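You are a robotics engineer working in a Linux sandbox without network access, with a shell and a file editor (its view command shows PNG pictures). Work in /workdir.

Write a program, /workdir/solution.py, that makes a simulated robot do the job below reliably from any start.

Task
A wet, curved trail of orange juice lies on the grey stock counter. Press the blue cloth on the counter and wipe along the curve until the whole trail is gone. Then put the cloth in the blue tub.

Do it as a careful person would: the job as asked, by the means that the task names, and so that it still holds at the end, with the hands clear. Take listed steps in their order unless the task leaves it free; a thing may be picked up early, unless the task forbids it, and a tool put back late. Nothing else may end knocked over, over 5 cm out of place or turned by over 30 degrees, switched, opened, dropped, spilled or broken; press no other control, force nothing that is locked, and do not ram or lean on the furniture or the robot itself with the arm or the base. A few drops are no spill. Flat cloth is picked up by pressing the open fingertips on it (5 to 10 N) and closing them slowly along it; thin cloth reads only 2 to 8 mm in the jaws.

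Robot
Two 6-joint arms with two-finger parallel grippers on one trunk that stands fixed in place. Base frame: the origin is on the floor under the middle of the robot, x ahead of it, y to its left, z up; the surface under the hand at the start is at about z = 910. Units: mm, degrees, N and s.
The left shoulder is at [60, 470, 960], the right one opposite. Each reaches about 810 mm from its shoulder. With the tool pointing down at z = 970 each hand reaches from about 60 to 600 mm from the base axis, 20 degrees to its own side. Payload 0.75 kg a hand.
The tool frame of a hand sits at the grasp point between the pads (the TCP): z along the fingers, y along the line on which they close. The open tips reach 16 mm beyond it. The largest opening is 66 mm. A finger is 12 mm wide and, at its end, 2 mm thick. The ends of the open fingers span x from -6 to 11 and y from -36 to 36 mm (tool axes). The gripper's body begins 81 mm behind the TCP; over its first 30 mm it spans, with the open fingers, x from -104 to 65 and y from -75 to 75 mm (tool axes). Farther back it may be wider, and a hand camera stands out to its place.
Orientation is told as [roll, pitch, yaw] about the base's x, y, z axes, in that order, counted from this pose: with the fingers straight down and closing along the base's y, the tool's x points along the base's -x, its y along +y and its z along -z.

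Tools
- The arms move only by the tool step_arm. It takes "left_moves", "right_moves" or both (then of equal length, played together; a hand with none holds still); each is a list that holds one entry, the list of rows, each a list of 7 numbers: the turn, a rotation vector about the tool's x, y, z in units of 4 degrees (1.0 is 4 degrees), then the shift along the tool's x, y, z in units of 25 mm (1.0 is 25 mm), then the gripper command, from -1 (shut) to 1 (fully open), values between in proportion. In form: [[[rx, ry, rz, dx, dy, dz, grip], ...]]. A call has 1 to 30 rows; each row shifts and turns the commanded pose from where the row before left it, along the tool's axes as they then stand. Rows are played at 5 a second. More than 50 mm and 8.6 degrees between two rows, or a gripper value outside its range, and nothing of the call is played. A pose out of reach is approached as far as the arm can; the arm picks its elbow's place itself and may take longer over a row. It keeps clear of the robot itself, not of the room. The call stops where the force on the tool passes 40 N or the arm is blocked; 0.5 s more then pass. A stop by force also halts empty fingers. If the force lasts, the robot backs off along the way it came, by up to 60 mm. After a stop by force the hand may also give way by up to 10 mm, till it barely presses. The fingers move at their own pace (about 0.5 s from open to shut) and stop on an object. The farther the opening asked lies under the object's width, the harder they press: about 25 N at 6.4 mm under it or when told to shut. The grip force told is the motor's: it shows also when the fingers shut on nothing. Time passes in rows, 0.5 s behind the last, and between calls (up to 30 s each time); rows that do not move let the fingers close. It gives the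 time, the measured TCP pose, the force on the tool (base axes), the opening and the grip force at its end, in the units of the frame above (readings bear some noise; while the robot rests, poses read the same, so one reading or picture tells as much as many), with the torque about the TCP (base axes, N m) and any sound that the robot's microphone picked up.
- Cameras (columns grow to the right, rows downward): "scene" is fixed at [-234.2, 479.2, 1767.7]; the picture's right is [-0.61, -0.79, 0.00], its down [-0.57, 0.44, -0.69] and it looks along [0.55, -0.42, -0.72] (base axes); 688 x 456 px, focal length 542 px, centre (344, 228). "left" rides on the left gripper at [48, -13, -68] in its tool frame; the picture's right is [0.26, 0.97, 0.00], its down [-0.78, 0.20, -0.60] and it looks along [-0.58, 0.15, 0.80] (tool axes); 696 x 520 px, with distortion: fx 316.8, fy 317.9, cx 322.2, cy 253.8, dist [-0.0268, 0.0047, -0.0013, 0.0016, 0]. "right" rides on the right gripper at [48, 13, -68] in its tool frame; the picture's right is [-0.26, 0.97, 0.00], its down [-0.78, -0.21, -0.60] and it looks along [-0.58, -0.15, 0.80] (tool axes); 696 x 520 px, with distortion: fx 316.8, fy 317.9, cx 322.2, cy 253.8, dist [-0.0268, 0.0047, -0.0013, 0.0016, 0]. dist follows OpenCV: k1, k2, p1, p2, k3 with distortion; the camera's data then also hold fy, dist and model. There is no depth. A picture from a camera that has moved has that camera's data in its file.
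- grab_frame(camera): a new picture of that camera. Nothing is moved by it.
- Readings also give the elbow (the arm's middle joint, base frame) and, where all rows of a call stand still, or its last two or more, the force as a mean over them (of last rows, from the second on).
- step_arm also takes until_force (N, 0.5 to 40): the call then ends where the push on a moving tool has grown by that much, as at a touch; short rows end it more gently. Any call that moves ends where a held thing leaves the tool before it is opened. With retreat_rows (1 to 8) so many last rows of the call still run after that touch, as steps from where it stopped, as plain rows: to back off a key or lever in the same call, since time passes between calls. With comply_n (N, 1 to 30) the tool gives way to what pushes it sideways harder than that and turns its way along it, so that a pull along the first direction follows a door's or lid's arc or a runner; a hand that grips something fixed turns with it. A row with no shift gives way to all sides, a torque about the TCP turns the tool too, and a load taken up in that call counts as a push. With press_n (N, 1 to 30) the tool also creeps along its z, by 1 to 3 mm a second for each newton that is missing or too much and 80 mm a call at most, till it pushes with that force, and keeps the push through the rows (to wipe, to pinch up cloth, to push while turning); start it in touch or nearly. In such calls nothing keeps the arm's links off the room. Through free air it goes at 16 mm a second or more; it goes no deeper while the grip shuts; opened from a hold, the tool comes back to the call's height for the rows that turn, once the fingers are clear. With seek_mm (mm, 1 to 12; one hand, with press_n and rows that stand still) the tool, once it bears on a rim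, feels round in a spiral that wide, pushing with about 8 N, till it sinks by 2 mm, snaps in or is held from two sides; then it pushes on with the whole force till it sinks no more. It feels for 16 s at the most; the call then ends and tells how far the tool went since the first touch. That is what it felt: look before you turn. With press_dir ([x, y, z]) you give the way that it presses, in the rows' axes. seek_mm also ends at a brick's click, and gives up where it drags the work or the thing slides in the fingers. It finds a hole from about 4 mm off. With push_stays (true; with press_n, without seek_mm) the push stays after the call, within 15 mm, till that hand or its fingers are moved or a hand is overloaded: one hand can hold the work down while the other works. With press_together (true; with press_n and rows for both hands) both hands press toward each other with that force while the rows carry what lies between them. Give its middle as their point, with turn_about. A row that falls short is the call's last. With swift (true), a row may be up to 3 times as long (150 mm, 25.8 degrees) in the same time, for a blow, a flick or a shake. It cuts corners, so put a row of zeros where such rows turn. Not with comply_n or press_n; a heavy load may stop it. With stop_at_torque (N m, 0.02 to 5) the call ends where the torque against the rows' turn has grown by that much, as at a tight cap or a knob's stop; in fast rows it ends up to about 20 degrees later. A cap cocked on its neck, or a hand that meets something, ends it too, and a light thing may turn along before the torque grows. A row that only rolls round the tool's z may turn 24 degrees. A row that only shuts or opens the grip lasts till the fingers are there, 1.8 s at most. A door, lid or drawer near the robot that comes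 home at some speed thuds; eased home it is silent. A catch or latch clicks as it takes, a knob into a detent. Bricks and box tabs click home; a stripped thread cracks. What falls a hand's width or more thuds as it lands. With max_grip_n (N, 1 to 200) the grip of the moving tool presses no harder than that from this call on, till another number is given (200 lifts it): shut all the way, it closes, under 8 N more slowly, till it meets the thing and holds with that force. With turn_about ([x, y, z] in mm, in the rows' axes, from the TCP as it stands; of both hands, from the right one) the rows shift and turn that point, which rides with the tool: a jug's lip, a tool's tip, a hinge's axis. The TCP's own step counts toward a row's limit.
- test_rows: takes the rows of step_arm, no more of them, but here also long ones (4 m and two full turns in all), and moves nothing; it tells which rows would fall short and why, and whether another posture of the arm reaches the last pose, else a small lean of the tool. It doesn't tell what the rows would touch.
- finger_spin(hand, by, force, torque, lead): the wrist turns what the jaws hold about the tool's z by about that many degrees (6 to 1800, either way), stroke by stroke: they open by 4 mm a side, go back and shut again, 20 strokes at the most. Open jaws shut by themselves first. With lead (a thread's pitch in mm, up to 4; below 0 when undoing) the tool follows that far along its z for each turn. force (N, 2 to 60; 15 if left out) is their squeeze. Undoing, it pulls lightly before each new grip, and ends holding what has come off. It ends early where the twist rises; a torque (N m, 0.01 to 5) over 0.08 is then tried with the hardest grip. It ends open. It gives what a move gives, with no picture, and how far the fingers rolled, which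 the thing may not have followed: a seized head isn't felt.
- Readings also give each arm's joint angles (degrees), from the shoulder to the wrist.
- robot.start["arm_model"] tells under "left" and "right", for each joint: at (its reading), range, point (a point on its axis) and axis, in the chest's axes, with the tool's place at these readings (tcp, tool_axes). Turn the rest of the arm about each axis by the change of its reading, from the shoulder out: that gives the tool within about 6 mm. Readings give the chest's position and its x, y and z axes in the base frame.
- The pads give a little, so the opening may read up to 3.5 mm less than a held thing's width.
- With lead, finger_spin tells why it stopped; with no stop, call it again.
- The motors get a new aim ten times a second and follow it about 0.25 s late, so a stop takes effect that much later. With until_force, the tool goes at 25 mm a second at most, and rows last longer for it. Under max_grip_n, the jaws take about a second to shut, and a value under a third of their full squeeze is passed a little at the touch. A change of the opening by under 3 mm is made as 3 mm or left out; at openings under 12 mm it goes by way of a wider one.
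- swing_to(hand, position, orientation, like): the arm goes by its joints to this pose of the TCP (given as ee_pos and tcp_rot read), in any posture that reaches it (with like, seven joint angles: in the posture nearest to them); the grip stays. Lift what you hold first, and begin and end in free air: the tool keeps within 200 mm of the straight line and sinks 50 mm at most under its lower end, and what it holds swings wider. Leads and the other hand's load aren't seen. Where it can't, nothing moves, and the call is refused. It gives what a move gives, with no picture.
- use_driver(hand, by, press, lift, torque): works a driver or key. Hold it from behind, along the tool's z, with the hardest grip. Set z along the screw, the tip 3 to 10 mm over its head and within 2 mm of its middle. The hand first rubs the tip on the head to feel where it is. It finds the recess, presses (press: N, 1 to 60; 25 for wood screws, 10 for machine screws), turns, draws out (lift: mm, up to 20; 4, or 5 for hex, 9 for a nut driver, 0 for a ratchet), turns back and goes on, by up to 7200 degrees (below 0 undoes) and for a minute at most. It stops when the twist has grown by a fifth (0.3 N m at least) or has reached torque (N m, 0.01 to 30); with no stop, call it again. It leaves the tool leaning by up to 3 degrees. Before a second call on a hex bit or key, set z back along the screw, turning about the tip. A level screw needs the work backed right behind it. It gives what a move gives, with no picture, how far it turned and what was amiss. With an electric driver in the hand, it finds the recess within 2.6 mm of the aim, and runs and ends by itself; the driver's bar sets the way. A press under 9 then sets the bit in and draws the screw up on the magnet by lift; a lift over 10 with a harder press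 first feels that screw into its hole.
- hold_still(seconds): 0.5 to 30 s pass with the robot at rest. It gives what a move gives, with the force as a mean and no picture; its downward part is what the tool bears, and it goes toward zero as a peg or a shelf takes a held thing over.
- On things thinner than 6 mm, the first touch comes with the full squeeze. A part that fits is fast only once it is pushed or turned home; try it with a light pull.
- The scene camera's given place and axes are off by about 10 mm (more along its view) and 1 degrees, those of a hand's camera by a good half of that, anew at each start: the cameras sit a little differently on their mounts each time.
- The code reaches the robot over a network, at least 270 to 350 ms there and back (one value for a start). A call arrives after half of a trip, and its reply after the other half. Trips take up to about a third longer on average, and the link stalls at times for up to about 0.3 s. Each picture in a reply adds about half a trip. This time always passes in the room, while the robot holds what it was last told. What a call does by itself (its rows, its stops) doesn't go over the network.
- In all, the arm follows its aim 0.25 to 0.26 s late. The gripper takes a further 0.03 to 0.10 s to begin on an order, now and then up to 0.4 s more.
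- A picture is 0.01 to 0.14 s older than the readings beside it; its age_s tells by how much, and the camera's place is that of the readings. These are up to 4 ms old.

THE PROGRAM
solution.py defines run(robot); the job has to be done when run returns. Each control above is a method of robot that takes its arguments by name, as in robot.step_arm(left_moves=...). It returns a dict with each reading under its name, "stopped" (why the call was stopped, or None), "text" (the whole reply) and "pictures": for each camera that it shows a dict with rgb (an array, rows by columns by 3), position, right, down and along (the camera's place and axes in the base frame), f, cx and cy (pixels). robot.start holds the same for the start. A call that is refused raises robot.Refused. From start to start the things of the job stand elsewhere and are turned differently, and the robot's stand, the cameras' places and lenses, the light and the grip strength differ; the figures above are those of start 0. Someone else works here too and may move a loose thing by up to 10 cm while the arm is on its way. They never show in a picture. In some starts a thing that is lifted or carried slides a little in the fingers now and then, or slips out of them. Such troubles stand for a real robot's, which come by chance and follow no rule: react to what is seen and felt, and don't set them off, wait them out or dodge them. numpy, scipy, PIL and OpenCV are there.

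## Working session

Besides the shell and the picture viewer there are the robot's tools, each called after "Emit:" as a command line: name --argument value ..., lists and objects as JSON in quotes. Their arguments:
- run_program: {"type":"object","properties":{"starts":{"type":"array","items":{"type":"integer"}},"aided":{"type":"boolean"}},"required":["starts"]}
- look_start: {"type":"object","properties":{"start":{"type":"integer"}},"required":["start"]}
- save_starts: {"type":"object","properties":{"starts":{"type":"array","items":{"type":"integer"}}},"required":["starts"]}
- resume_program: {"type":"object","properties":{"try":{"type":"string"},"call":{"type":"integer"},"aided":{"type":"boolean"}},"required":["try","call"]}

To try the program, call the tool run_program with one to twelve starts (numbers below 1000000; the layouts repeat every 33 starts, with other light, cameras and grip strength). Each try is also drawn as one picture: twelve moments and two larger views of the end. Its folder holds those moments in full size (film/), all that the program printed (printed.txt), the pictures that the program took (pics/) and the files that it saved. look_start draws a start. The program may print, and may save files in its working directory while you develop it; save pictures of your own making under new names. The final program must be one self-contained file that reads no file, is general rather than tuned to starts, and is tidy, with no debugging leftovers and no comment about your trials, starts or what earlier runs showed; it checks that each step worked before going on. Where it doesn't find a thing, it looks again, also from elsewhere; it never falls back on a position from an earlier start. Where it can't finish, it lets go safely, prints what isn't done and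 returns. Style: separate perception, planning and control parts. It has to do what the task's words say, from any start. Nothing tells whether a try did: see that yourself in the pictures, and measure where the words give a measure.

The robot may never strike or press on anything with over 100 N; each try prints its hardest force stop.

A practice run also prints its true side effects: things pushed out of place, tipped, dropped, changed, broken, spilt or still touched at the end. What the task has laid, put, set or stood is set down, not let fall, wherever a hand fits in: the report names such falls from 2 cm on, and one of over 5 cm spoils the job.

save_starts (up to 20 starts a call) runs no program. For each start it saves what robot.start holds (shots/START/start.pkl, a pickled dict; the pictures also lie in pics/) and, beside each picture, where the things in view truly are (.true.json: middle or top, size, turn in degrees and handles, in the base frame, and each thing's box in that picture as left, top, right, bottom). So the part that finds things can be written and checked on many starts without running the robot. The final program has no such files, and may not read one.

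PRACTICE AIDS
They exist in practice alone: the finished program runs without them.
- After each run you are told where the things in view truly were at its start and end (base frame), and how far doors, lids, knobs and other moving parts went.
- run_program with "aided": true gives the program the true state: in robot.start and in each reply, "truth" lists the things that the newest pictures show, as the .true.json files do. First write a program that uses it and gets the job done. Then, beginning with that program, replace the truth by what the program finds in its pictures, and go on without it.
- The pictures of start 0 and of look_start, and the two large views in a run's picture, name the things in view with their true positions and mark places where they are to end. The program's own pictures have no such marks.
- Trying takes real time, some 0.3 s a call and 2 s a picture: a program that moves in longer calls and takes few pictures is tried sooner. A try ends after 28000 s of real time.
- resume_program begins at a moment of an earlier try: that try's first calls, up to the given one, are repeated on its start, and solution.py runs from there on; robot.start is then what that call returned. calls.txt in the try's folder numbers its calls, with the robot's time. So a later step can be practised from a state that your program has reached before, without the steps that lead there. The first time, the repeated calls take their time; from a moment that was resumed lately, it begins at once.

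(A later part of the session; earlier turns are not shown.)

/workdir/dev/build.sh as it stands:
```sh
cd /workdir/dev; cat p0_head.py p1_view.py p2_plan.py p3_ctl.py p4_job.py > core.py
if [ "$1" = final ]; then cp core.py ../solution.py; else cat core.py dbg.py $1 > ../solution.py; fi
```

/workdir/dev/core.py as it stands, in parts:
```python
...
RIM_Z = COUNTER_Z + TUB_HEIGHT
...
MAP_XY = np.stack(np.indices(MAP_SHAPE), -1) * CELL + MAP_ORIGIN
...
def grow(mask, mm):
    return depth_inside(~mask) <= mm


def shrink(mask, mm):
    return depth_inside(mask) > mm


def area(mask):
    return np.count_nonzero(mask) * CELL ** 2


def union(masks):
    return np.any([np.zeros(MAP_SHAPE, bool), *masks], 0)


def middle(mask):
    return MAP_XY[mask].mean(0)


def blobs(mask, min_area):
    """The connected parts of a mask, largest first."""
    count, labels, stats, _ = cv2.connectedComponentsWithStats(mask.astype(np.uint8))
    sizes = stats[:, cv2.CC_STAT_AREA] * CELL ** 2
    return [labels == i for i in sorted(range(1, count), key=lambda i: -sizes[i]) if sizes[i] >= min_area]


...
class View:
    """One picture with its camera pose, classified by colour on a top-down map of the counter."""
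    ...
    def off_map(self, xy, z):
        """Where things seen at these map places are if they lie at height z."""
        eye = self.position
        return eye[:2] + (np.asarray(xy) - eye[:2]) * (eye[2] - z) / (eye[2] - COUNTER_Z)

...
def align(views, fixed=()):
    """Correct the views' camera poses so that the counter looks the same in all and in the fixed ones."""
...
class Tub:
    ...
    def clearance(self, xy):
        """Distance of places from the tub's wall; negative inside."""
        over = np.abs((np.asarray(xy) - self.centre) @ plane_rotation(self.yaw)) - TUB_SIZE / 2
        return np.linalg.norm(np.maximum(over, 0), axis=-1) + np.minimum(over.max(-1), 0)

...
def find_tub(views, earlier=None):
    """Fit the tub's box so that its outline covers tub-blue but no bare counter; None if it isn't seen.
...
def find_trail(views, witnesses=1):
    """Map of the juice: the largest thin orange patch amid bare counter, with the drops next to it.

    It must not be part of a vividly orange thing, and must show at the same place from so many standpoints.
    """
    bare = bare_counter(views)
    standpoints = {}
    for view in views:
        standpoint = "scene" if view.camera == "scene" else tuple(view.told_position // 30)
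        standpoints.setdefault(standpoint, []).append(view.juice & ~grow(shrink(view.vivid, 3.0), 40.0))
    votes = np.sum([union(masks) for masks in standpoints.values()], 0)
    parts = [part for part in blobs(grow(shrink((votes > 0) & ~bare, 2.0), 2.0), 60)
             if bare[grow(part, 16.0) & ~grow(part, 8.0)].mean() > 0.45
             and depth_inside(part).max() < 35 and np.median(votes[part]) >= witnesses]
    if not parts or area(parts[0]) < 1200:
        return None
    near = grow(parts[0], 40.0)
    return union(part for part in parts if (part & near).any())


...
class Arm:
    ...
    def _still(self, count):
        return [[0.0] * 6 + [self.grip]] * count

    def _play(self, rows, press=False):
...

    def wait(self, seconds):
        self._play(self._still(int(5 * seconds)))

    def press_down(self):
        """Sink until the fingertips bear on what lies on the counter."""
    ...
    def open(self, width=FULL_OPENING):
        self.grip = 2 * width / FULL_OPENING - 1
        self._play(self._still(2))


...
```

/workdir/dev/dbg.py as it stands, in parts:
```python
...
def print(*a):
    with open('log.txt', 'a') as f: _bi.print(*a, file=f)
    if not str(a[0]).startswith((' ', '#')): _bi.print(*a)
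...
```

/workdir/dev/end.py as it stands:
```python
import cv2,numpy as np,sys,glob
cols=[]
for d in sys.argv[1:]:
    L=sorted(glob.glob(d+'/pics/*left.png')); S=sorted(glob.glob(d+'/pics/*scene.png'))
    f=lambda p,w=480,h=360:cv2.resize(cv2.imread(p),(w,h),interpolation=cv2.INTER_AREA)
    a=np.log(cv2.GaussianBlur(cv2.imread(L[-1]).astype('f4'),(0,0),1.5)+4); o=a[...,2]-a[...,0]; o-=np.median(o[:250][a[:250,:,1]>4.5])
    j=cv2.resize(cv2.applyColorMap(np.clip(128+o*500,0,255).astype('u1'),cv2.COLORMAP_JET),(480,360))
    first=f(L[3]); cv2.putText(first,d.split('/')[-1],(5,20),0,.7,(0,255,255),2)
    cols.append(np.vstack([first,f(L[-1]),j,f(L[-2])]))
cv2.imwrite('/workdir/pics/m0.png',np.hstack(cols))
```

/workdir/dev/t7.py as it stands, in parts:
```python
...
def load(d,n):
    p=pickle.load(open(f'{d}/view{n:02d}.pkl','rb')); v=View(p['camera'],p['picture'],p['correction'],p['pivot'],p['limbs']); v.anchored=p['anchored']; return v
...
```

View /workdir/pics/m0.png

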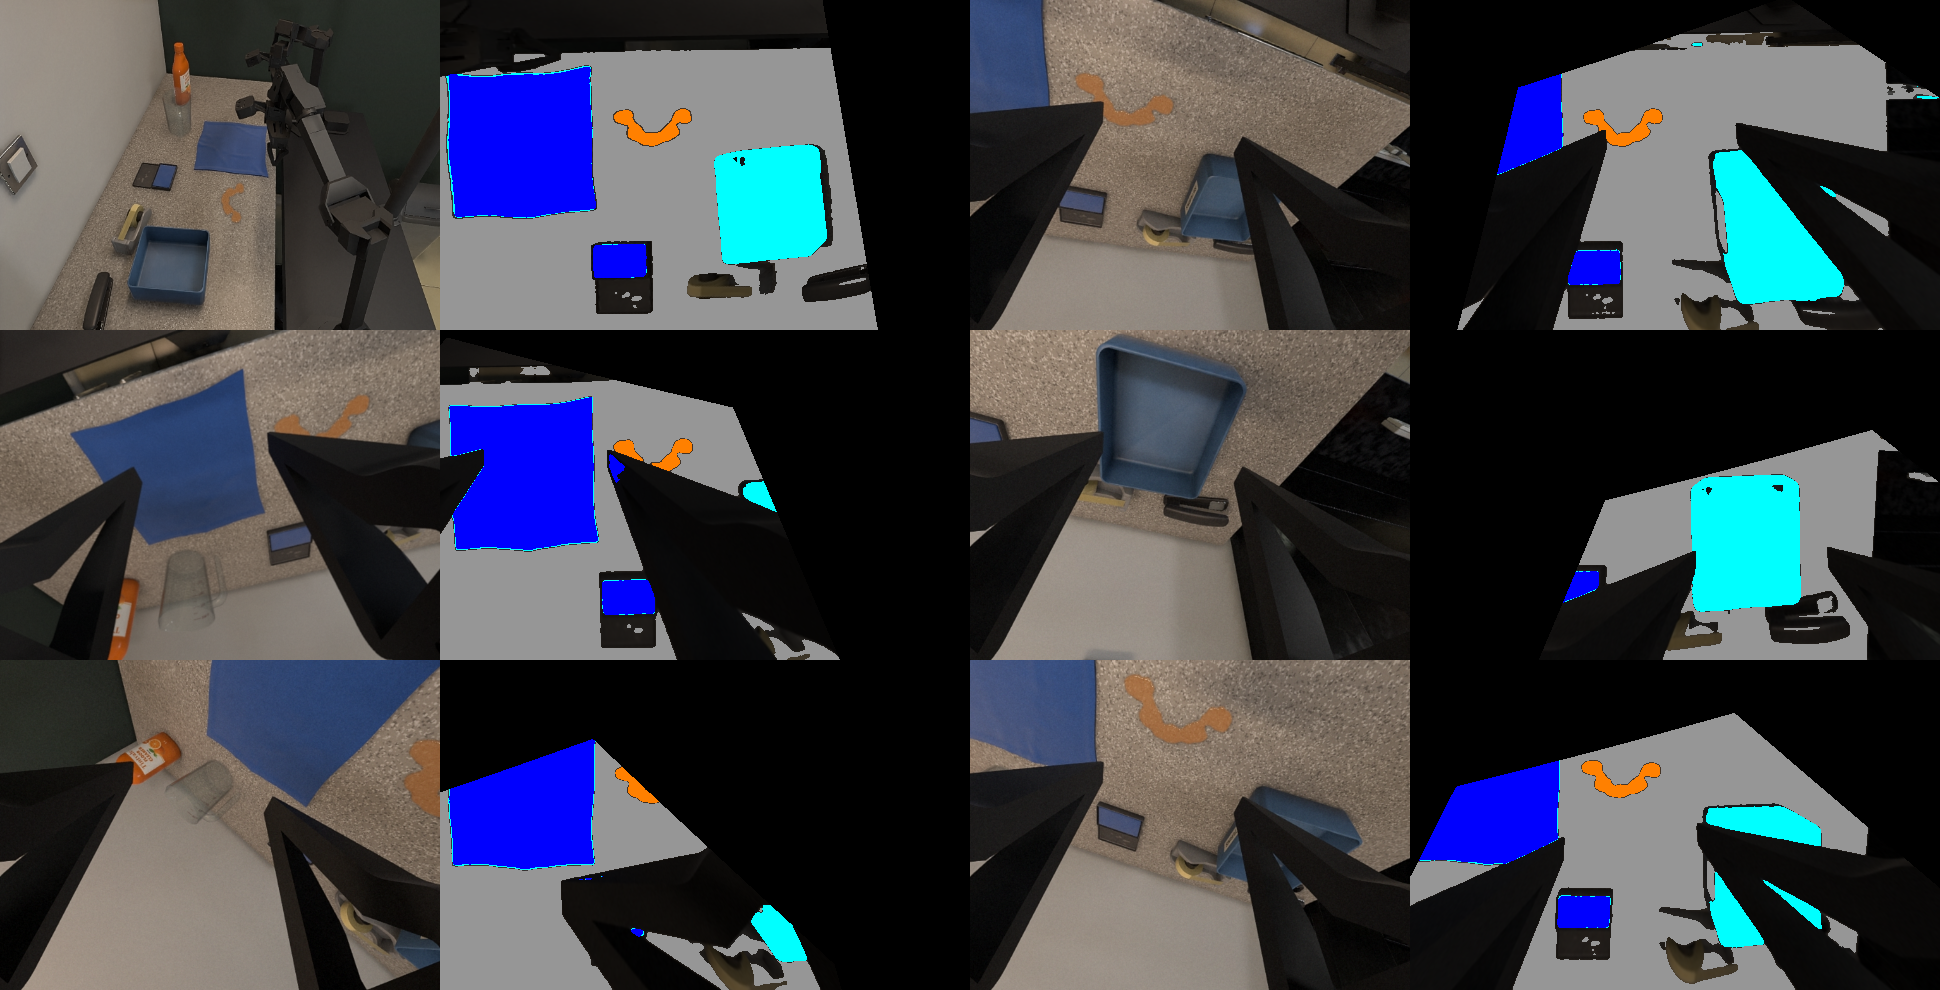

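```bash
cd /workdir/dev; python3 - <<'E'
def sub(f,a,b):
    s=open(f).read(); assert s.count(a)==1,(f,a); open(f,'w').write(s.replace(a,b))
sub('p1_view.py','''np.median(votes[part]) >= witnesses]
''','''np.median(votes[part]) >= witnesses]
    parts.sort(key=lambda part: -votes[part].sum())
''')
sub('p1_view.py','the largest thin orange patch amid bare counter','the best-seen thin orange patch amid bare counter')
sub('p3_ctl.py','''    def wait(self, seconds):
        self._play(self._still(int(5 * seconds)))

''','')
E
sh build.sh final; cat > t9.py <<'E'
import sys,json,glob,numpy as np
from core import *
from PIL import Image
for d in sys.argv[1:]:
    def lv(n):
        p=glob.glob(f'{d}/pics/{n:03d}_*.png')[0]; k=json.load(open(p[:-3]+'json')); k['rgb']=np.array(Image.open(p).convert('RGB'))
        cam=p[:-4].split('_')[-1]
        return View(cam,k,np.zeros(6),None if cam=='scene' else np.array(k['position'])+84*np.array(k['along']))
    g=[lv(n) for n in (1,2,3)]; align(g); t=find_trail(g)
    print(d[-11:],None if t is None else (int(area(t)),middle(t).round().astype(int).tolist()),end='; ',flush=True)
E
python3 t9.py ../runs/015_* ../runs/011_* ../runs/014_* ../runs/013_*; echo; diff ../runs/015_start20/solution.py ../solution.py
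```

```text
015_start20 (4952, [372, 139]); 015_start21 (4932, [373, 141]); 015_start22 (4776, [426, 143]); 015_start23 (4888, [374, 85]); 015_start24 (4792, [421, 138]); 015_start25 (4688, [369, 95]); 015_start26 (4896, [472, 141]); 015_start27 (5432, [475, 150]); 015_start28 (4684, [416, 139]); 015_start29 (4836, [375, 139]); 015_start30 (4808, [428, -11]); 015_start31 (4968, [474, 142]); 011_start34 (4880, [373, 139]); 011_start35 (4788, [382, 138]); 011_start37 (4880, [375, 135]); 011_start38 (5248, [371, 141]); 011_start39 (4872, [370, 139]); 011_start40 (4068, [416, 137]); 011_start41 (4808, [373, 141]); 011_start42 (4356, [370, 135]); 011_start43 (4900, [371, 95]); 011_start47 (4936, [372, 140]); 011_start49 (5064, [376, 143]); 011_start50 (4860, [377, 90]); /014_start1 (4044, [379, 148]); 014_start17 (5028, [373, 87]); /014_start2 (4856, [372, 138]); /014_start4 (4904, [370, 129]); /014_start9 (4672, [378, 137]); 013_start18 (4572, [420, -4]); /013_start5 (5156, [371, 145]); /013_start6 (4892, [374, 135]); /013_start7 (4784, [421, 139]); 
379c379
<     """Map of the juice: the largest thin orange patch amid bare counter, with the drops next to it.
---
>     """Map of the juice: the best-seen thin orange patch amid bare counter, with the drops next to it.
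391a392
>     parts.sort(key=lambda part: -votes[part].sum())
746,748d746
< 
<     def wait(self, seconds):
<         self._play(self._still(int(5 * seconds)))
```

Emit:
run_program --starts '[32,71,60,56,63,51,57,59,55,64,80,77]'

```text
start 32: the program ran to its end; ended at 108 s after 53 calls; force stops 0; side effects: none; picture: runs/016_start32/film.png
truly, at the start (base frame, mm): microfibre cloth middle [501.0, -121.0, 913.0], its own corners [[348.0, 20.0, 913.0], [360.0, -264.0, 913.0], [646.0, -257.0, 913.0], [634.0, 27.0, 915.0]], 100% lying open; returns tub middle [412.0, 420.0, 945.0], turned 109.0 degrees
truly, at the end (base frame, mm): microfibre cloth middle [399.0, 416.0, 940.0], its own corners [[369.0, 454.0, 917.0], [395.0, 376.0, 917.0], [430.0, 327.0, 917.0], [408.0, 449.0, 916.0]], 24% lying open; returns tub middle [412.0, 420.0, 945.0], turned 109.0 degrees
truly, parts that move: top stock counter drawer slides from 0 (shut) to 475 (open) mm: 0 at the start, 0 to 0 on the way, 0 at the end; left stock counter cupboard door turns from 0 (shut) to 94 (open) degrees: 0 at the start, 0 to 0 on the way, 0 at the end; second stock counter drawer slides from 0 (shut) to 475 (open) mm: 0 at the start, 0 to 0 on the way, 0 at the end; stapler arm turns from 0 (shut) to 9 (open) degrees: -0 at the start, -0 to -0 on the way, -0 at the end
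Done: the trail is gone and the cloth is in the tub.

start 71: the program ran to its end; ended at 104 s after 50 calls; force stops 0; side effects: none; picture: runs/016_start71/film.png
truly, at the start (base frame, mm): microfibre cloth middle [401.0, -121.0, 913.0], its own corners [[248.0, 20.0, 913.0], [260.0, -264.0, 913.0], [546.0, -257.0, 913.0], [534.0, 27.0, 915.0]], 100% lying open; returns tub middle [410.0, 321.0, 945.0], turned -77.0 degrees; lid middle [680.0, -400.0, 1149.0], turned -100.0 degrees; cleaner bottle middle [680.0, -400.0, 1034.0], turned -100.0 degrees
truly, at the end (base frame, mm): microfibre cloth middle [397.0, 302.0, 941.0], its own corners [[309.0, 360.0, 994.0], [404.0, 293.0, 917.0], [434.0, 233.0, 918.0], [357.0, 299.0, 919.0]], 20% lying open; returns tub middle [410.0, 321.0, 945.0], turned -77.0 degrees; lid middle [680.0, -400.0, 1149.0], turned -100.0 degrees; cleaner bottle middle [680.0, -400.0, 1034.0], turned -100.0 degrees
truly, parts that move: top stock counter drawer slides from 0 (shut) to 475 (open) mm: 0 at the start, 0 to 0 on the way, 0 at the end; stapler arm turns from 0 (shut) to 9 (open) degrees: -0 at the start, -0 to -0 on the way, -0 at the end; left stock counter cupboard door turns from 0 (shut) to 94 (open) degrees: 0 at the start, 0 to 0 on the way, 0 at the end; light switch rocker turns from -7 (shut) to 7 (open) degrees: 7 at the start, 7 to 7 on the way, 7 at the end
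Done: the trail is gone and the cloth is in the tub.

start 60: the program ran to its end; ended at 100 s after 50 calls; force stops 0; side effects: none; picture: runs/016_start60/film.png
truly, at the start (base frame, mm): microfibre cloth middle [501.0, -121.0, 913.0], its own corners [[348.0, 20.0, 913.0], [360.0, -264.0, 913.0], [646.0, -257.0, 913.0], [634.0, 27.0, 915.0]], 100% lying open; returns tub middle [542.0, 302.0, 945.0], turned 3.0 degrees
truly, at the end (base frame, mm): microfibre cloth middle [550.0, 314.0, 940.0], its own corners [[498.0, 381.0, 919.0], [547.0, 286.0, 917.0], [561.0, 228.0, 917.0], [583.0, 358.0, 918.0]], 22% lying open; returns tub middle [546.0, 306.0, 945.0], turned 3.0 degrees
truly, parts that move: top stock counter drawer slides from 0 (shut) to 475 (open) mm: 0 at the start, 0 to 0 on the way, 0 at the end; left stock counter cupboard door turns from 0 (shut) to 94 (open) degrees: 0 at the start, 0 to 0 on the way, 0 at the end; stapler arm turns from 0 (shut) to 9 (open) degrees: -0 at the start, -0 to -0 on the way, -0 at the end; light switch rocker turns from -7 (shut) to 7 (open) degrees: 7 at the start, 7 to 7 on the way, 7 at the end
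Done: the trail is gone and the cloth is in the tub.

start 56: the program ran to its end; ended at 117 s after 52 calls; force stops 0; side effects: none; picture: runs/016_start56/film.png
truly, at the start (base frame, mm): microfibre cloth middle [401.0, -171.0, 913.0], its own corners [[248.0, -30.0, 913.0], [260.0, -314.0, 913.0], [546.0, -307.0, 913.0], [534.0, -23.0, 915.0]], 100% lying open; returns tub middle [514.0, 348.0, 945.0], turned 4.0 degrees
truly, at the end (base frame, mm): microfibre cloth middle [517.0, 353.0, 940.0], its own corners [[425.0, 366.0, 919.0], [543.0, 380.0, 920.0], [532.0, 310.0, 917.0], [517.0, 426.0, 916.0]], 23% lying open; returns tub middle [514.0, 348.0, 945.0], turned 4.0 degrees; lid middle [680.0, -450.0, 1149.0], turned -100.0 degrees; cleaner bottle middle [680.0, -450.0, 1034.0], turned -100.0 degrees
truly, parts that move: stapler arm turns from 0 (shut) to 9 (open) degrees: -0 at the start, -0 to -0 on the way, -0 at the end; top stock counter drawer slides from 0 (shut) to 475 (open) mm: 0 at the start, 0 to 0 on the way, 0 at the end; light switch rocker turns from -7 (shut) to 7 (open) degrees: 7 at the start, 7 to 7 on the way, 7 at the end; left stock counter cupboard door turns from 0 (shut) to 94 (open) degrees: 0 at the start, 0 to 0 on the way, 0 at the end
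Done: the trail is gone and the cloth is in the tub.

start 63: the program ran to its end; ended at 108 s after 55 calls; force stops 0; side effects: none; picture: runs/016_start63/film.png
truly, at the start (base frame, mm): microfibre cloth middle [451.0, -271.0, 913.0], its own corners [[298.0, -130.0, 913.0], [310.0, -414.0, 913.0], [596.0, -407.0, 913.0], [584.0, -123.0, 915.0]], 100% lying open; returns tub middle [493.0, 299.0, 945.0], turned 19.0 degrees
truly, at the end (base frame, mm): microfibre cloth middle [478.0, 306.0, 944.0], its own corners [[427.0, 286.0, 917.0], [458.0, 290.0, 917.0], [504.0, 246.0, 917.0], [482.0, 346.0, 917.0]], 20% lying open; returns tub middle [493.0, 299.0, 945.0], turned 19.0 degrees; lid middle [730.0, -550.0, 1149.0], turned -100.0 degrees
truly, parts that move: stapler arm turns from 0 (shut) to 9 (open) degrees: -0 at the start, -0 to -0 on the way, -0 at the end; top stock counter drawer slides from 0 (shut) to 475 (open) mm: 0 at the start, 0 to 0 on the way, 0 at the end; left stock counter cupboard door turns from 0 (shut) to 94 (open) degrees: 0 at the start, 0 to 0 on the way, 0 at the end; second stock counter drawer slides from 0 (shut) to 475 (open) mm: 0 at the start, 0 to 0 on the way, 0 at the end
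Done: the trail is gone and the cloth is in the tub.

start 51: the program ran to its end; ended at 117 s after 56 calls; force stops 0; side effects: none; picture: runs/016_start51/film.png
truly, at the start (base frame, mm): microfibre cloth middle [451.0, -271.0, 913.0], its own corners [[298.0, -130.0, 913.0], [310.0, -414.0, 913.0], [596.0, -407.0, 913.0], [584.0, -123.0, 915.0]], 100% lying open; returns tub middle [525.0, 396.0, 945.0], turned -138.0 degrees
truly, at the end (base frame, mm): microfibre cloth middle [507.0, 395.0, 940.0], its own corners [[470.0, 428.0, 917.0], [491.0, 378.0, 920.0], [578.0, 338.0, 918.0], [512.0, 427.0, 918.0]], 20% lying open; returns tub middle [525.0, 396.0, 945.0], turned -138.0 degrees
truly, parts that move: stapler arm turns from 0 (shut) to 9 (open) degrees: -0 at the start, -0 to -0 on the way, -0 at the end; top stock counter drawer slides from 0 (shut) to 475 (open) mm: 0 at the start, 0 to 0 on the way, 0 at the end; left stock counter cupboard door turns from 0 (shut) to 94 (open) degrees: 0 at the start, 0 to 0 on the way, 0 at the end; second stock counter drawer slides from 0 (shut) to 475 (open) mm: 0 at the start, 0 to 0 on the way, 0 at the end; light switch rocker turns from -7 (shut) to 7 (open) degrees: 7 at the start, 7 to 7 on the way, 7 at the end
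Done: the trail is gone and the cloth is in the tub.

start 57: the program ran to its end; ended at 109 s after 50 calls; force stops 0; side effects: none; picture: runs/016_start57/film.png
truly, at the start (base frame, mm): microfibre cloth middle [451.0, -121.0, 913.0], its own corners [[298.0, 20.0, 913.0], [310.0, -264.0, 913.0], [596.0, -257.0, 913.0], [584.0, 27.0, 915.0]], 100% lying open; returns tub middle [568.0, 528.0, 945.0], turned 90.0 degrees; lid middle [730.0, -400.0, 1149.0], turned -100.0 degrees
truly, at the end (base frame, mm): microfibre cloth middle [563.0, 512.0, 942.0], its own corners [[490.0, 509.0, 918.0], [602.0, 483.0, 916.0], [633.0, 461.0, 917.0], [594.0, 507.0, 917.0]], 20% lying open; returns tub middle [568.0, 528.0, 945.0], turned 91.0 degrees; lid middle [730.0, -400.0, 1149.0], turned -100.0 degrees
truly, parts that move: stapler arm turns from 0 (shut) to 9 (open) degrees: -0 at the start, -0 to -0 on the way, -0 at the end; top stock counter drawer slides from 0 (shut) to 475 (open) mm: 0 at the start, 0 to 0 on the way, 0 at the end; light switch rocker turns from -7 (shut) to 7 (open) degrees: 7 at the start, 7 to 7 on the way, 7 at the end; left stock counter cupboard door turns from 0 (shut) to 94 (open) degrees: 0 at the start, 0 to 0 on the way, 0 at the end; second stock counter drawer slides from 0 (shut) to 475 (open) mm: 0 at the start, 0 to 0 on the way, 0 at the end
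Done: the trail is gone and the cloth is in the tub.

start 59: the program ran to its end; ended at 112 s after 52 calls; force stops 0; side effects: none; picture: runs/016_start59/film.png
truly, at the start (base frame, mm): microfibre cloth middle [501.0, -121.0, 913.0], its own corners [[348.0, 20.0, 913.0], [360.0, -264.0, 913.0], [646.0, -257.0, 913.0], [634.0, 27.0, 915.0]], 100% lying open; returns tub middle [568.0, 426.0, 945.0], turned 138.0 degrees
truly, at the end (base frame, mm): microfibre cloth middle [563.0, 428.0, 941.0], its own corners [[458.0, 430.0, 920.0], [569.0, 422.0, 917.0], [616.0, 383.0, 917.0], [589.0, 497.0, 917.0]], 23% lying open; returns tub middle [568.0, 426.0, 945.0], turned 138.0 degrees
truly, parts that move: left stock counter cupboard door turns from 0 (shut) to 94 (open) degrees: 0 at the start, 0 to 0 on the way, 0 at the end; top stock counter drawer slides from 0 (shut) to 475 (open) mm: 0 at the start, 0 to 0 on the way, 0 at the end; second stock counter drawer slides from 0 (shut) to 475 (open) mm: 0 at the start, 0 to 0 on the way, 0 at the end; stapler arm turns from 0 (shut) to 9 (open) degrees: -0 at the start, -0 to -0 on the way, -0 at the end; light switch rocker turns from -7 (shut) to 7 (open) degrees: 7 at the start, 7 to 7 on the way, 7 at the end
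Done: the trail is gone and the cloth is in the tub.

start 55: the program ran to its end; ended at 106 s after 50 calls; force stops 0; side effects: none; picture: runs/016_start55/film.png
truly, at the start (base frame, mm): microfibre cloth middle [451.0, -121.0, 913.0], its own corners [[298.0, 20.0, 913.0], [310.0, -264.0, 913.0], [596.0, -257.0, 913.0], [584.0, 27.0, 915.0]], 100% lying open; returns tub middle [482.0, 572.0, 945.0], turned 50.0 degrees; lid middle [730.0, -400.0, 1149.0], turned -100.0 degrees
truly, at the end (base frame, mm): microfibre cloth middle [485.0, 575.0, 936.0], its own corners [[431.0, 544.0, 917.0], [506.0, 594.0, 918.0], [538.0, 636.0, 933.0], [461.0, 660.0, 921.0]], 24% lying open; returns tub middle [482.0, 572.0, 945.0], turned 50.0 degrees; lid middle [730.0, -400.0, 1149.0], turned -100.0 degrees
truly, parts that move: stapler arm turns from 0 (shut) to 9 (open) degrees: -0 at the start, -0 to -0 on the way, -0 at the end; top stock counter drawer slides from 0 (shut) to 475 (open) mm: 0 at the start, 0 to 0 on the way, 0 at the end; left stock counter cupboard door turns from 0 (shut) to 94 (open) degrees: 0 at the start, 0 to 0 on the way, 0 at the end; light switch rocker turns from -7 (shut) to 7 (open) degrees: 7 at the start, 7 to 7 on the way, 7 at the end
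Done: the trail is gone and the cloth is in the tub.

start 64: the program ran to its end; ended at 113 s after 52 calls; force stops 0; side effects: none; picture: runs/016_start64/film.png
truly, at the start (base frame, mm): microfibre cloth middle [501.0, -121.0, 913.0], its own corners [[348.0, 20.0, 913.0], [360.0, -264.0, 913.0], [646.0, -257.0, 913.0], [634.0, 27.0, 915.0]], 100% lying open; returns tub middle [535.0, 376.0, 945.0], turned 50.0 degrees
truly, at the end (base frame, mm): microfibre cloth middle [515.0, 369.0, 942.0], its own corners [[457.0, 405.0, 917.0], [513.0, 337.0, 918.0], [563.0, 288.0, 917.0], [526.0, 394.0, 917.0]], 22% lying open; returns tub middle [535.0, 376.0, 945.0], turned 50.0 degrees
truly, parts that move: top stock counter drawer slides from 0 (shut) to 475 (open) mm: 0 at the start, 0 to 0 on the way, 0 at the end; stapler arm turns from 0 (shut) to 9 (open) degrees: -0 at the start, -0 to -0 on the way, -0 at the end; left stock counter cupboard door turns from 0 (shut) to 94 (open) degrees: 0 at the start, 0 to 0 on the way, 0 at the end; second stock counter drawer slides from 0 (shut) to 475 (open) mm: 0 at the start, 0 to 0 on the way, 0 at the end; light switch rocker turns from -7 (shut) to 7 (open) degrees: 7 at the start, 7 to 7 on the way, 7 at the end
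Done: the trail is gone and the cloth is in the tub.

start 80: the program ran to its end; ended at 103 s after 52 calls; force stops 0; side effects: none; picture: runs/016_start80/film.png
truly, at the start (base frame, mm): microfibre cloth middle [401.0, -121.0, 913.0], its own corners [[248.0, 20.0, 913.0], [260.0, -264.0, 913.0], [546.0, -257.0, 913.0], [534.0, 27.0, 915.0]], 100% lying open; returns tub middle [467.0, 351.0, 945.0], turned -77.0 degrees; measuring jug middle [640.0, -180.0, 982.0], turned 110.0 degrees
truly, at the end (base frame, mm): microfibre cloth middle [466.0, 347.0, 940.0], its own corners [[397.0, 308.0, 957.0], [456.0, 316.0, 921.0], [520.0, 268.0, 917.0], [443.0, 373.0, 916.0]], 20% lying open; returns tub middle [467.0, 351.0, 945.0], turned -77.0 degrees; lid middle [680.0, -400.0, 1149.0], turned -100.0 degrees; cleaner bottle middle [680.0, -400.0, 1034.0], turned -100.0 degrees; ink pad middle [670.0, 80.0, 918.0], turned -90.0 degrees
truly, parts that move: stapler arm turns from 0 (shut) to 9 (open) degrees: -0 at the start, -0 to -0 on the way, -0 at the end; top stock counter drawer slides from 0 (shut) to 475 (open) mm: 0 at the start, 0 to 0 on the way, 0 at the end; left stock counter cupboard door turns from 0 (shut) to 94 (open) degrees: 0 at the start, 0 to 0 on the way, 0 at the end
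Done: the trail is gone and the cloth is in the tub.

start 77: the program ran to its end; ended at 108 s after 52 calls; force stops 0; side effects: none; picture: runs/016_start77/film.png
truly, at the start (base frame, mm): microfibre cloth middle [451.0, -121.0, 913.0], its own corners [[298.0, 20.0, 913.0], [310.0, -264.0, 913.0], [596.0, -257.0, 913.0], [584.0, 27.0, 915.0]], 100% lying open; returns tub middle [554.0, 399.0, 945.0], turned -89.0 degrees
truly, at the end (base frame, mm): microfibre cloth middle [553.0, 402.0, 940.0], its own corners [[476.0, 401.0, 917.0], [554.0, 403.0, 916.0], [566.0, 358.0, 918.0], [568.0, 448.0, 920.0]], 20% lying open; returns tub middle [554.0, 399.0, 945.0], turned -89.0 degrees; lid middle [730.0, -400.0, 1149.0], turned -100.0 degrees
truly, parts that move: stapler arm turns from 0 (shut) to 9 (open) degrees: -0 at the start, -0 to -0 on the way, -0 at the end; top stock counter drawer slides from 0 (shut) to 475 (open) mm: 0 at the start, 0 to 0 on the way, 0 at the end; light switch rocker turns from -7 (shut) to 7 (open) degrees: 7 at the start, 7 to 7 on the way, 7 at the end; left stock counter cupboard door turns from 0 (shut) to 94 (open) degrees: 0 at the start, 0 to 0 on the way, 0 at the end; second stock counter drawer slides from 0 (shut) to 475 (open) mm: 0 at the start, 0 to 0 on the way, 0 at the end
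Done: the trail is gone and the cloth is in the tub.
```

```bash
cd /workdir; cp solution.py dev/good_016.py; for g in "32 71 60 56 a" "63 51 57 59 b" "55 64 80 77 c"; do set -- $g; python3 dev/end.py runs/016_start$1 runs/016_start$2 runs/016_start$3 runs/016_start$4; cp pics/m0.png pics/r16$5.png; done; python3 -c "
import cv2,numpy as np
a=[cv2.imread(f'pics/r16{k}.png') for k in 'bc']
cv2.imwrite('pics/r16bc.png',cv2.resize(np.hstack(a),None,fx=.52,fy=.52,interpolation=cv2.INTER_AREA))"
```

```text
(no output)
```

View /workdir/pics/r16a.png

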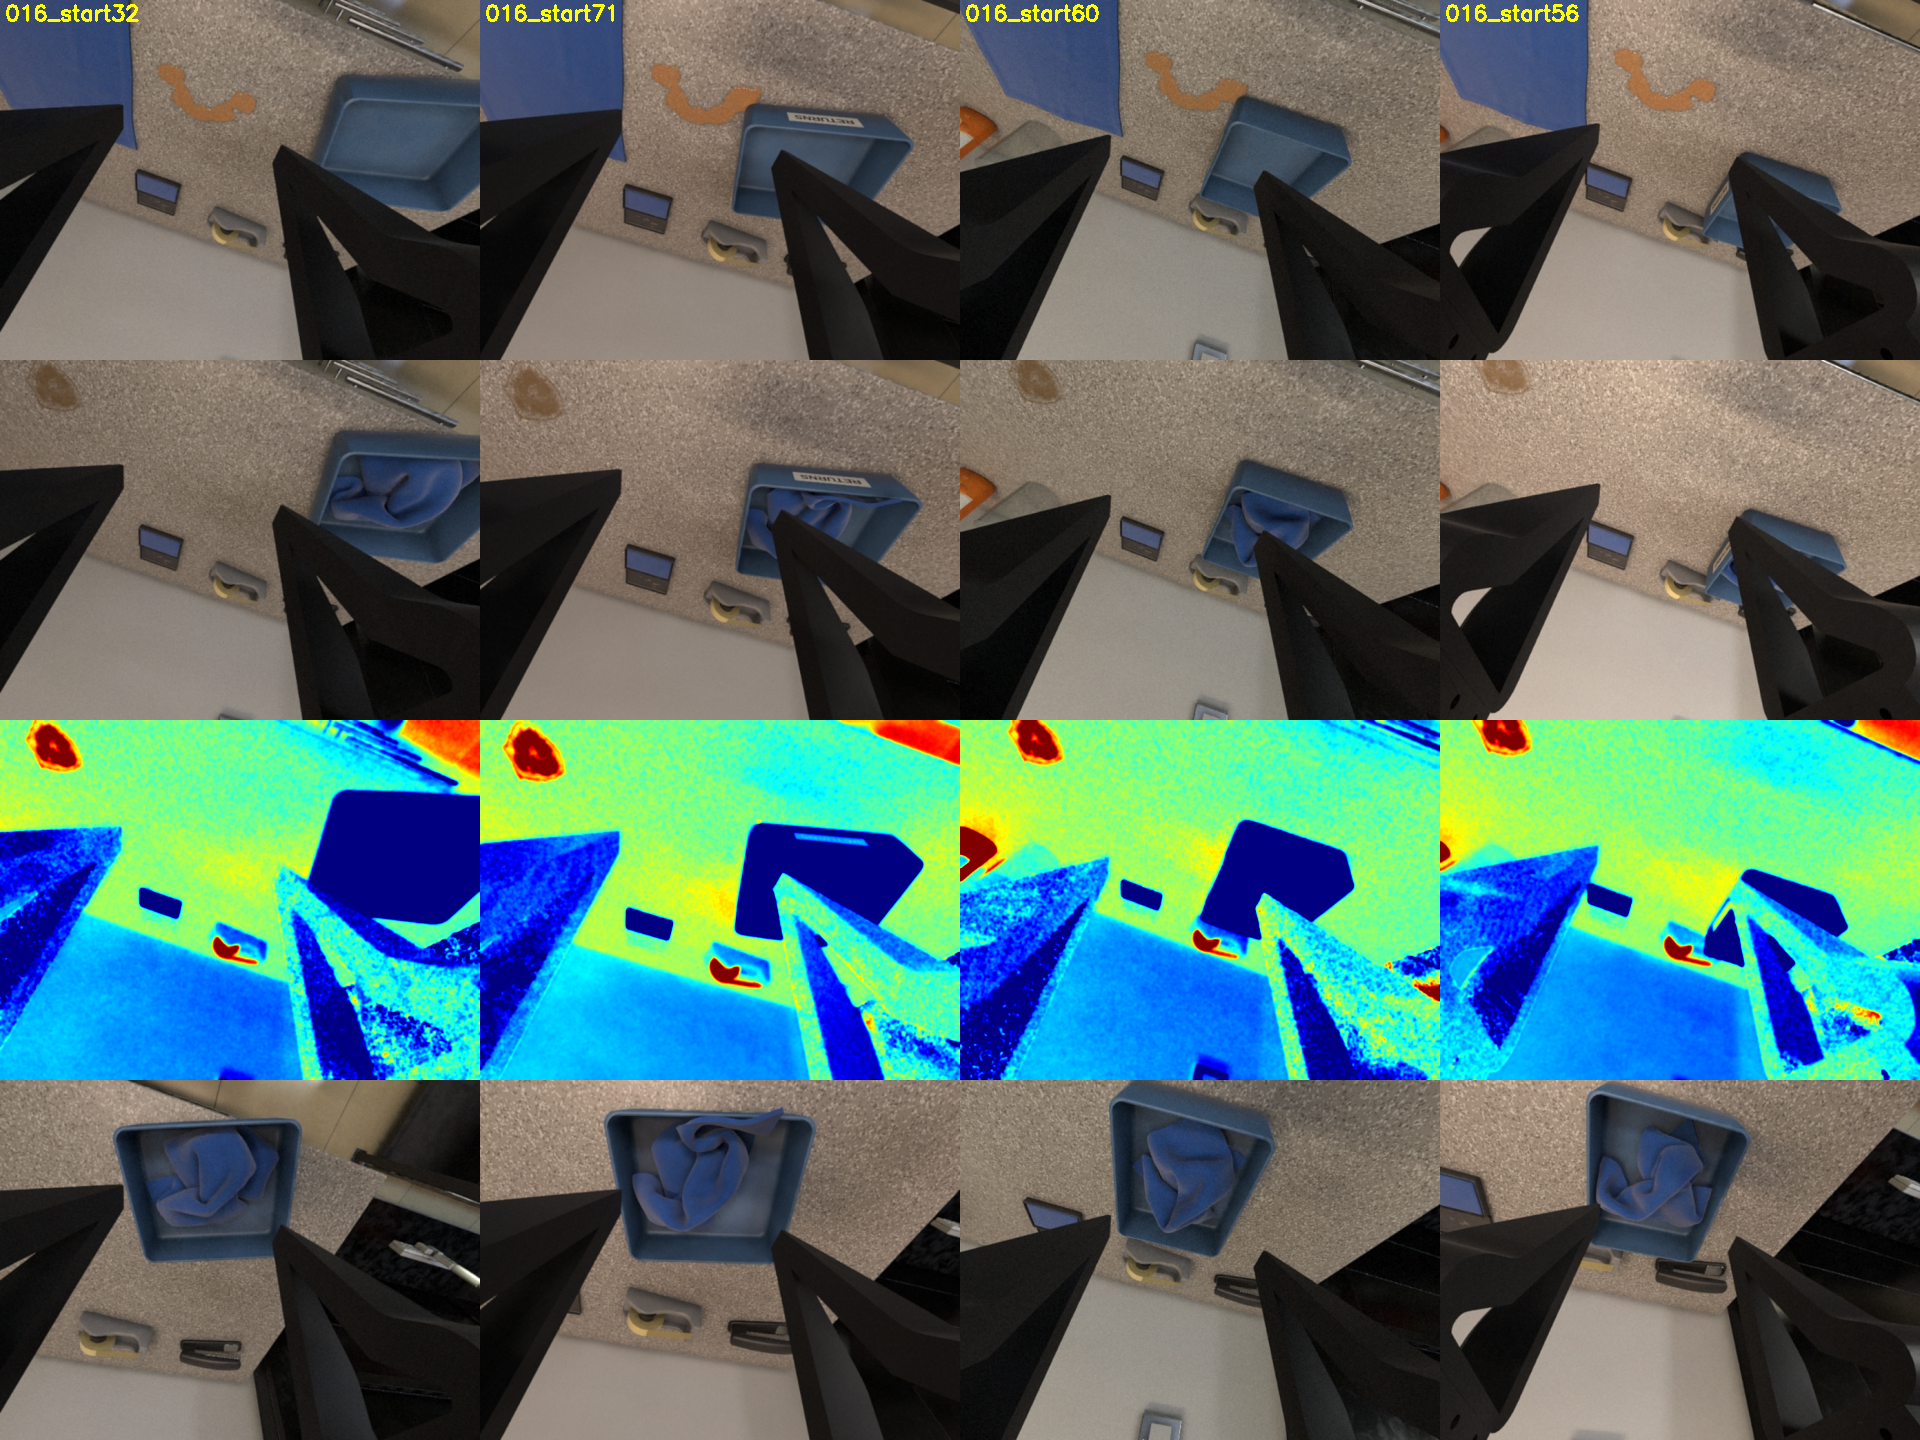

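View /workdir/pics/r16bc.png

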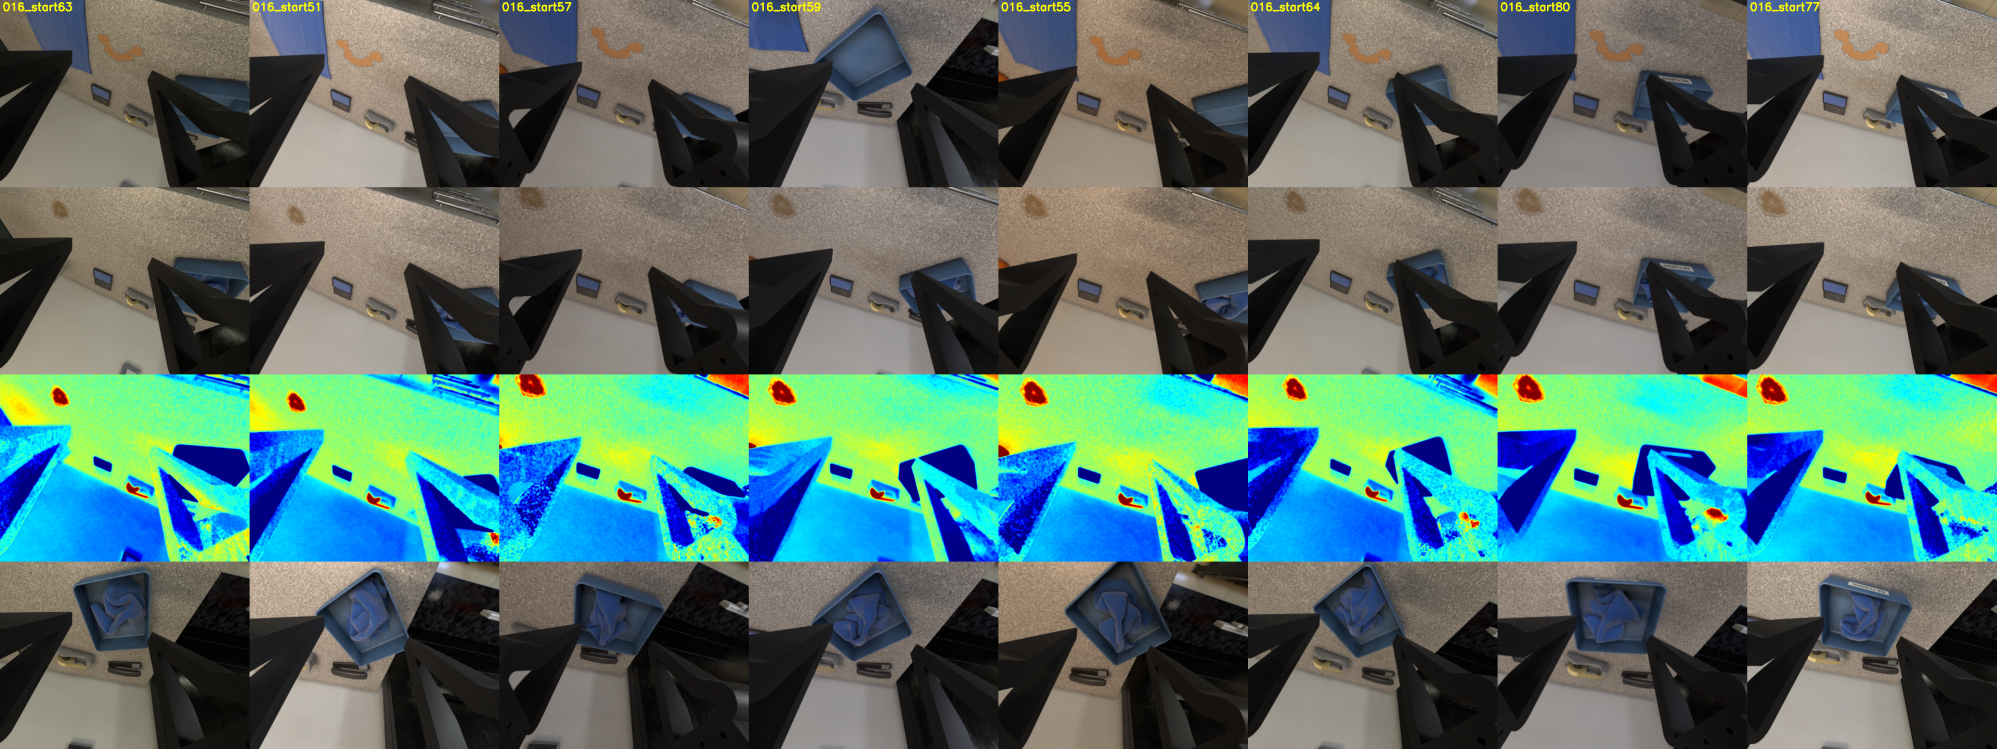

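```bash
cd /workdir; ls runs/016_start71/pics/*.png | xargs -n1 basename | tr '\n' ' '; echo; ls runs/016_start71/film; python3 - <<'E'
import cv2,glob,numpy as np
rows=[]
for d in ('runs/016_start71','runs/016_start80'):
    S=sorted(glob.glob(d+'/pics/*scene.png')); L=sorted(glob.glob(d+'/pics/*left.png'))
    ps=[L[-4],S[-5],S[-4],L[-3],S[-3]]
    rows.append(np.hstack([cv2.resize(cv2.imread(p),(400,290),interpolation=cv2.INTER_AREA) for p in ps]))
cv2.imwrite('pics/m1.png',np.clip(np.vstack(rows)*1.4,0,255).astype('u1'))
E
```

```text
000_left.png 000_right.png 000_scene.png 001_scene.png 002_left.png 003_right.png 005_scene.png 006_left.png 008_scene.png 009_left.png 012_scene.png 013_left.png 019_scene.png 030_scene.png 031_left.png 033_scene.png 034_left.png 036_scene.png 037_left.png 043_scene.png 047_scene.png 048_left.png 051_scene.png 059_scene.png 060_left.png 062_scene.png 063_left.png 
00_0s.png
01_5s.png
02_14s.png
03_28s.png
04_42s.png
05_52s.png
06_61s.png
07_72s.png
08_81s.png
09_87s.png
10_99s.png
11_104s.png
```

View /workdir/pics/m1.png

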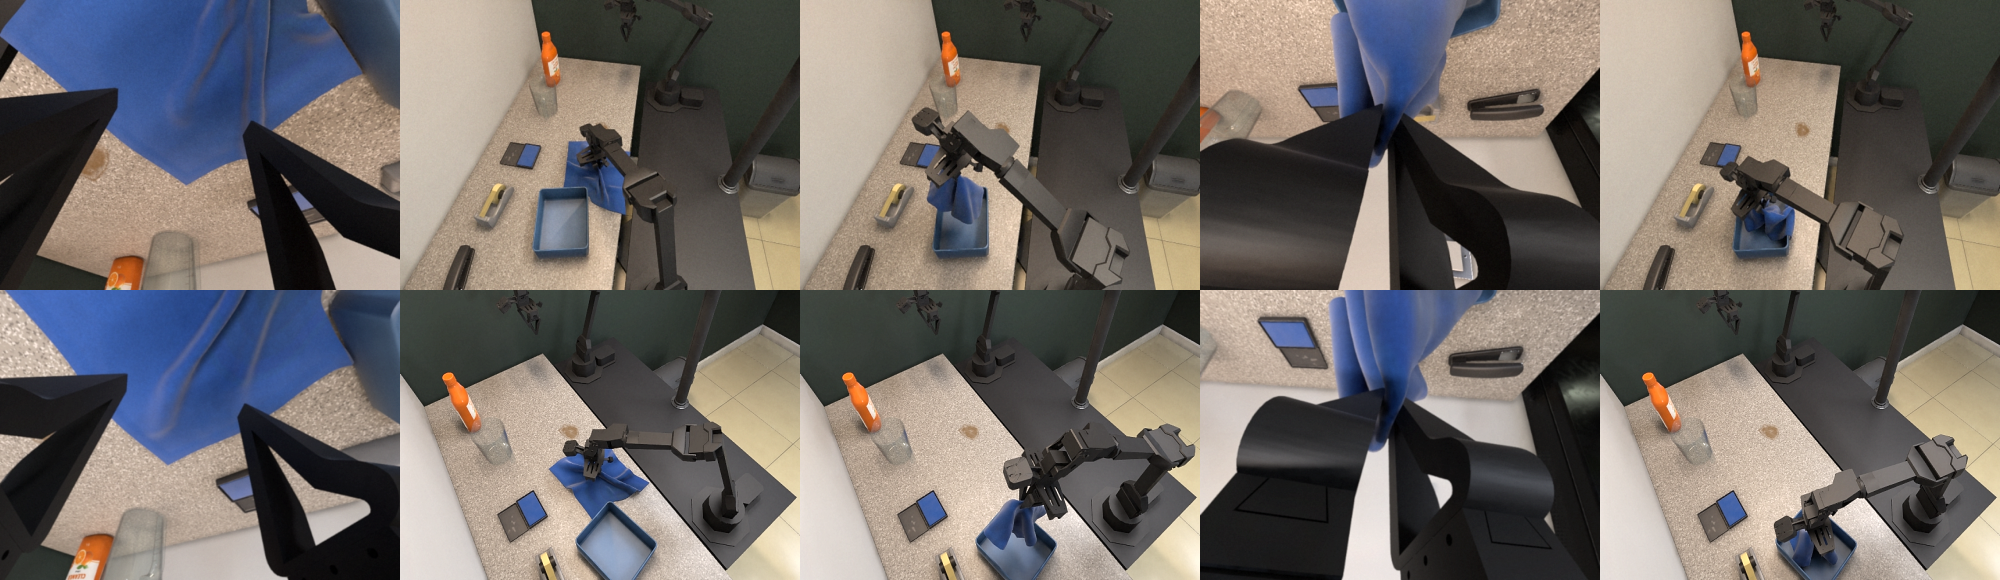

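```bash
cd /workdir/dev; cat > t10.py <<'E'
import sys,json,glob,numpy as np
from core import *
from PIL import Image
def lv(p):
    k=json.load(open(p[:-3]+'json')); k['rgb']=np.array(Image.open(p).convert('RGB'))
    return View('left',k,np.zeros(6),np.array(k['position'])+84*np.array(k['along']))
ims=[]
for d in sys.argv[1:]:
    p=sorted(glob.glob(d+'/pics/*left.png'))[-2]; v=lv(p); v.anchored=True
    tub=find_tub([v])
    cl=tub.clearance(v.off_map(MAP_XY,RIM_Z))
    cloth=union(part for part in blobs(shrink(v.cloth,2.0),300) if (part&(cl<15)).any())
    raw=union(part for part in blobs(v.cloth,300) if (part&cloth).any())
    outside=v.counter&(cl>-6)
    print(d[8:],[int(area(cloth&(cl>m))) for m in (-6,-3,0,6)],'adj',[int(area(grow(cloth,g)&outside)) for g in (4,6,8)],[int(area(grow(raw,g)&outside)) for g in (3,5)],flush=True)
E
python3 t10.py ../runs/01[0-6]_*
```

```text
010_start0 [0, 0, 0, 0] adj [0, 0, 0] [0, 0]
010_start11 [32, 0, 0, 0] adj [0, 0, 0] [0, 0]
010_start18 [68, 0, 0, 0] adj [0, 0, 0] [0, 0]
010_start5 [0, 0, 0, 0] adj [0, 0, 0] [0, 0]
011_start34 [0, 0, 0, 0] adj [0, 0, 0] [0, 0]
011_start35 [0, 0, 0, 0] adj [0, 0, 0] [0, 0]
011_start37 [4, 0, 0, 0] adj [0, 0, 0] [0, 0]
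011_start38 [1104, 624, 224, 0] adj [0, 0, 0] [0, 0]
011_start39 [0, 0, 0, 0] adj [0, 0, 0] [0, 0]
011_start40 [0, 0, 0, 0] adj [0, 0, 0] [0, 0]
011_start41 [0, 0, 0, 0] adj [0, 0, 0] [0, 0]
011_start42 [0, 0, 0, 0] adj [0, 0, 0] [0, 0]
011_start43 [0, 0, 0, 0] adj [0, 0, 0] [0, 0]
011_start47 [0, 0, 0, 0] adj [0, 0, 0] [0, 0]
011_start49 [0, 0, 0, 0] adj [0, 0, 0] [0, 0]
011_start50 [0, 0, 0, 0] adj [0, 0, 0] [0, 0]
012_start12 [420, 272, 168, 16] adj [0, 0, 0] [0, 0]
012_start13 [40, 0, 0, 0] adj [0, 0, 0] [0, 0]
012_start15 [8, 0, 0, 0] adj [0, 0, 0] [0, 0]
012_start19 [0, 0, 0, 0] adj [0, 0, 0] [0, 0]
012_start3 [84, 0, 0, 0] adj [0, 0, 0] [0, 0]
013_start18 [324, 4, 0, 0] adj [0, 0, 0] [0, 0]
013_start5 [0, 0, 0, 0] adj [0, 0, 0] [0, 0]
013_start6 [76, 0, 0, 0] adj [0, 0, 0] [0, 0]
013_start7 [0, 0, 0, 0] adj [0, 0, 0] [0, 0]
014_start1 [0, 0, 0, 0] adj [0, 0, 0] [0, 0]
014_start17 [0, 0, 0, 0] adj [0, 0, 0] [0, 0]
014_start2 [0, 0, 0, 0] adj [0, 0, 0] [0, 0]
014_start4 [996, 524, 216, 0] adj [0, 0, 0] [0, 0]
014_start9 [0, 0, 0, 0] adj [0, 0, 0] [0, 0]
015_start20 [240, 0, 0, 0] adj [0, 0, 0] [0, 0]
015_start21 [0, 0, 0, 0] adj [0, 0, 0] [0, 0]
015_start22 [0, 0, 0, 0] adj [0, 0, 0] [0, 0]
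015_start23 [0, 0, 0, 0] adj [0, 0, 0] [0, 0]
015_start24 [0, 0, 0, 0] adj [0, 0, 0] [0, 0]
015_start25 [0, 0, 0, 0] adj [0, 0, 0] [0, 0]
015_start26 [16, 0, 0, 0] adj [0, 0, 0] [0, 0]
015_start27 [0, 0, 0, 0] adj [0, 0, 0] [0, 0]
015_start28 [408, 196, 24, 0] adj [0, 0, 0] [0, 0]
015_start29 [0, 0, 0, 0] adj [0, 0, 0] [0, 0]
015_start30 [0, 0, 0, 0] adj [0, 0, 0] [0, 0]
015_start31 [0, 0, 0, 0] adj [0, 0, 0] [0, 0]
016_start32 [248, 28, 0, 0] adj [0, 0, 0] [0, 0]
016_start51 [1160, 812, 564, 136] adj [0, 0, 0] [0, 0]
016_start55 [0, 0, 0, 0] adj [0, 0, 0] [0, 0]
016_start56 [0, 0, 0, 0] adj [0, 0, 0] [0, 0]
016_start57 [0, 0, 0, 0] adj [0, 0, 0] [0, 0]
016_start59 [108, 0, 0, 0] adj [0, 0, 0] [0, 0]
016_start60 [0, 0, 0, 0] adj [0, 0, 0] [0, 0]
016_start63 [0, 0, 0, 0] adj [0, 0, 0] [0, 0]
016_start64 [0, 0, 0, 0] adj [0, 0, 0] [0, 0]
016_start71 [772, 364, 148, 8] adj [0, 48, 140] [16, 76]
016_start77 [84, 0, 0, 0] adj [0, 0, 0] [0, 0]
016_start80 [0, 0, 0, 0] adj [0, 0, 0] [0, 0]
```

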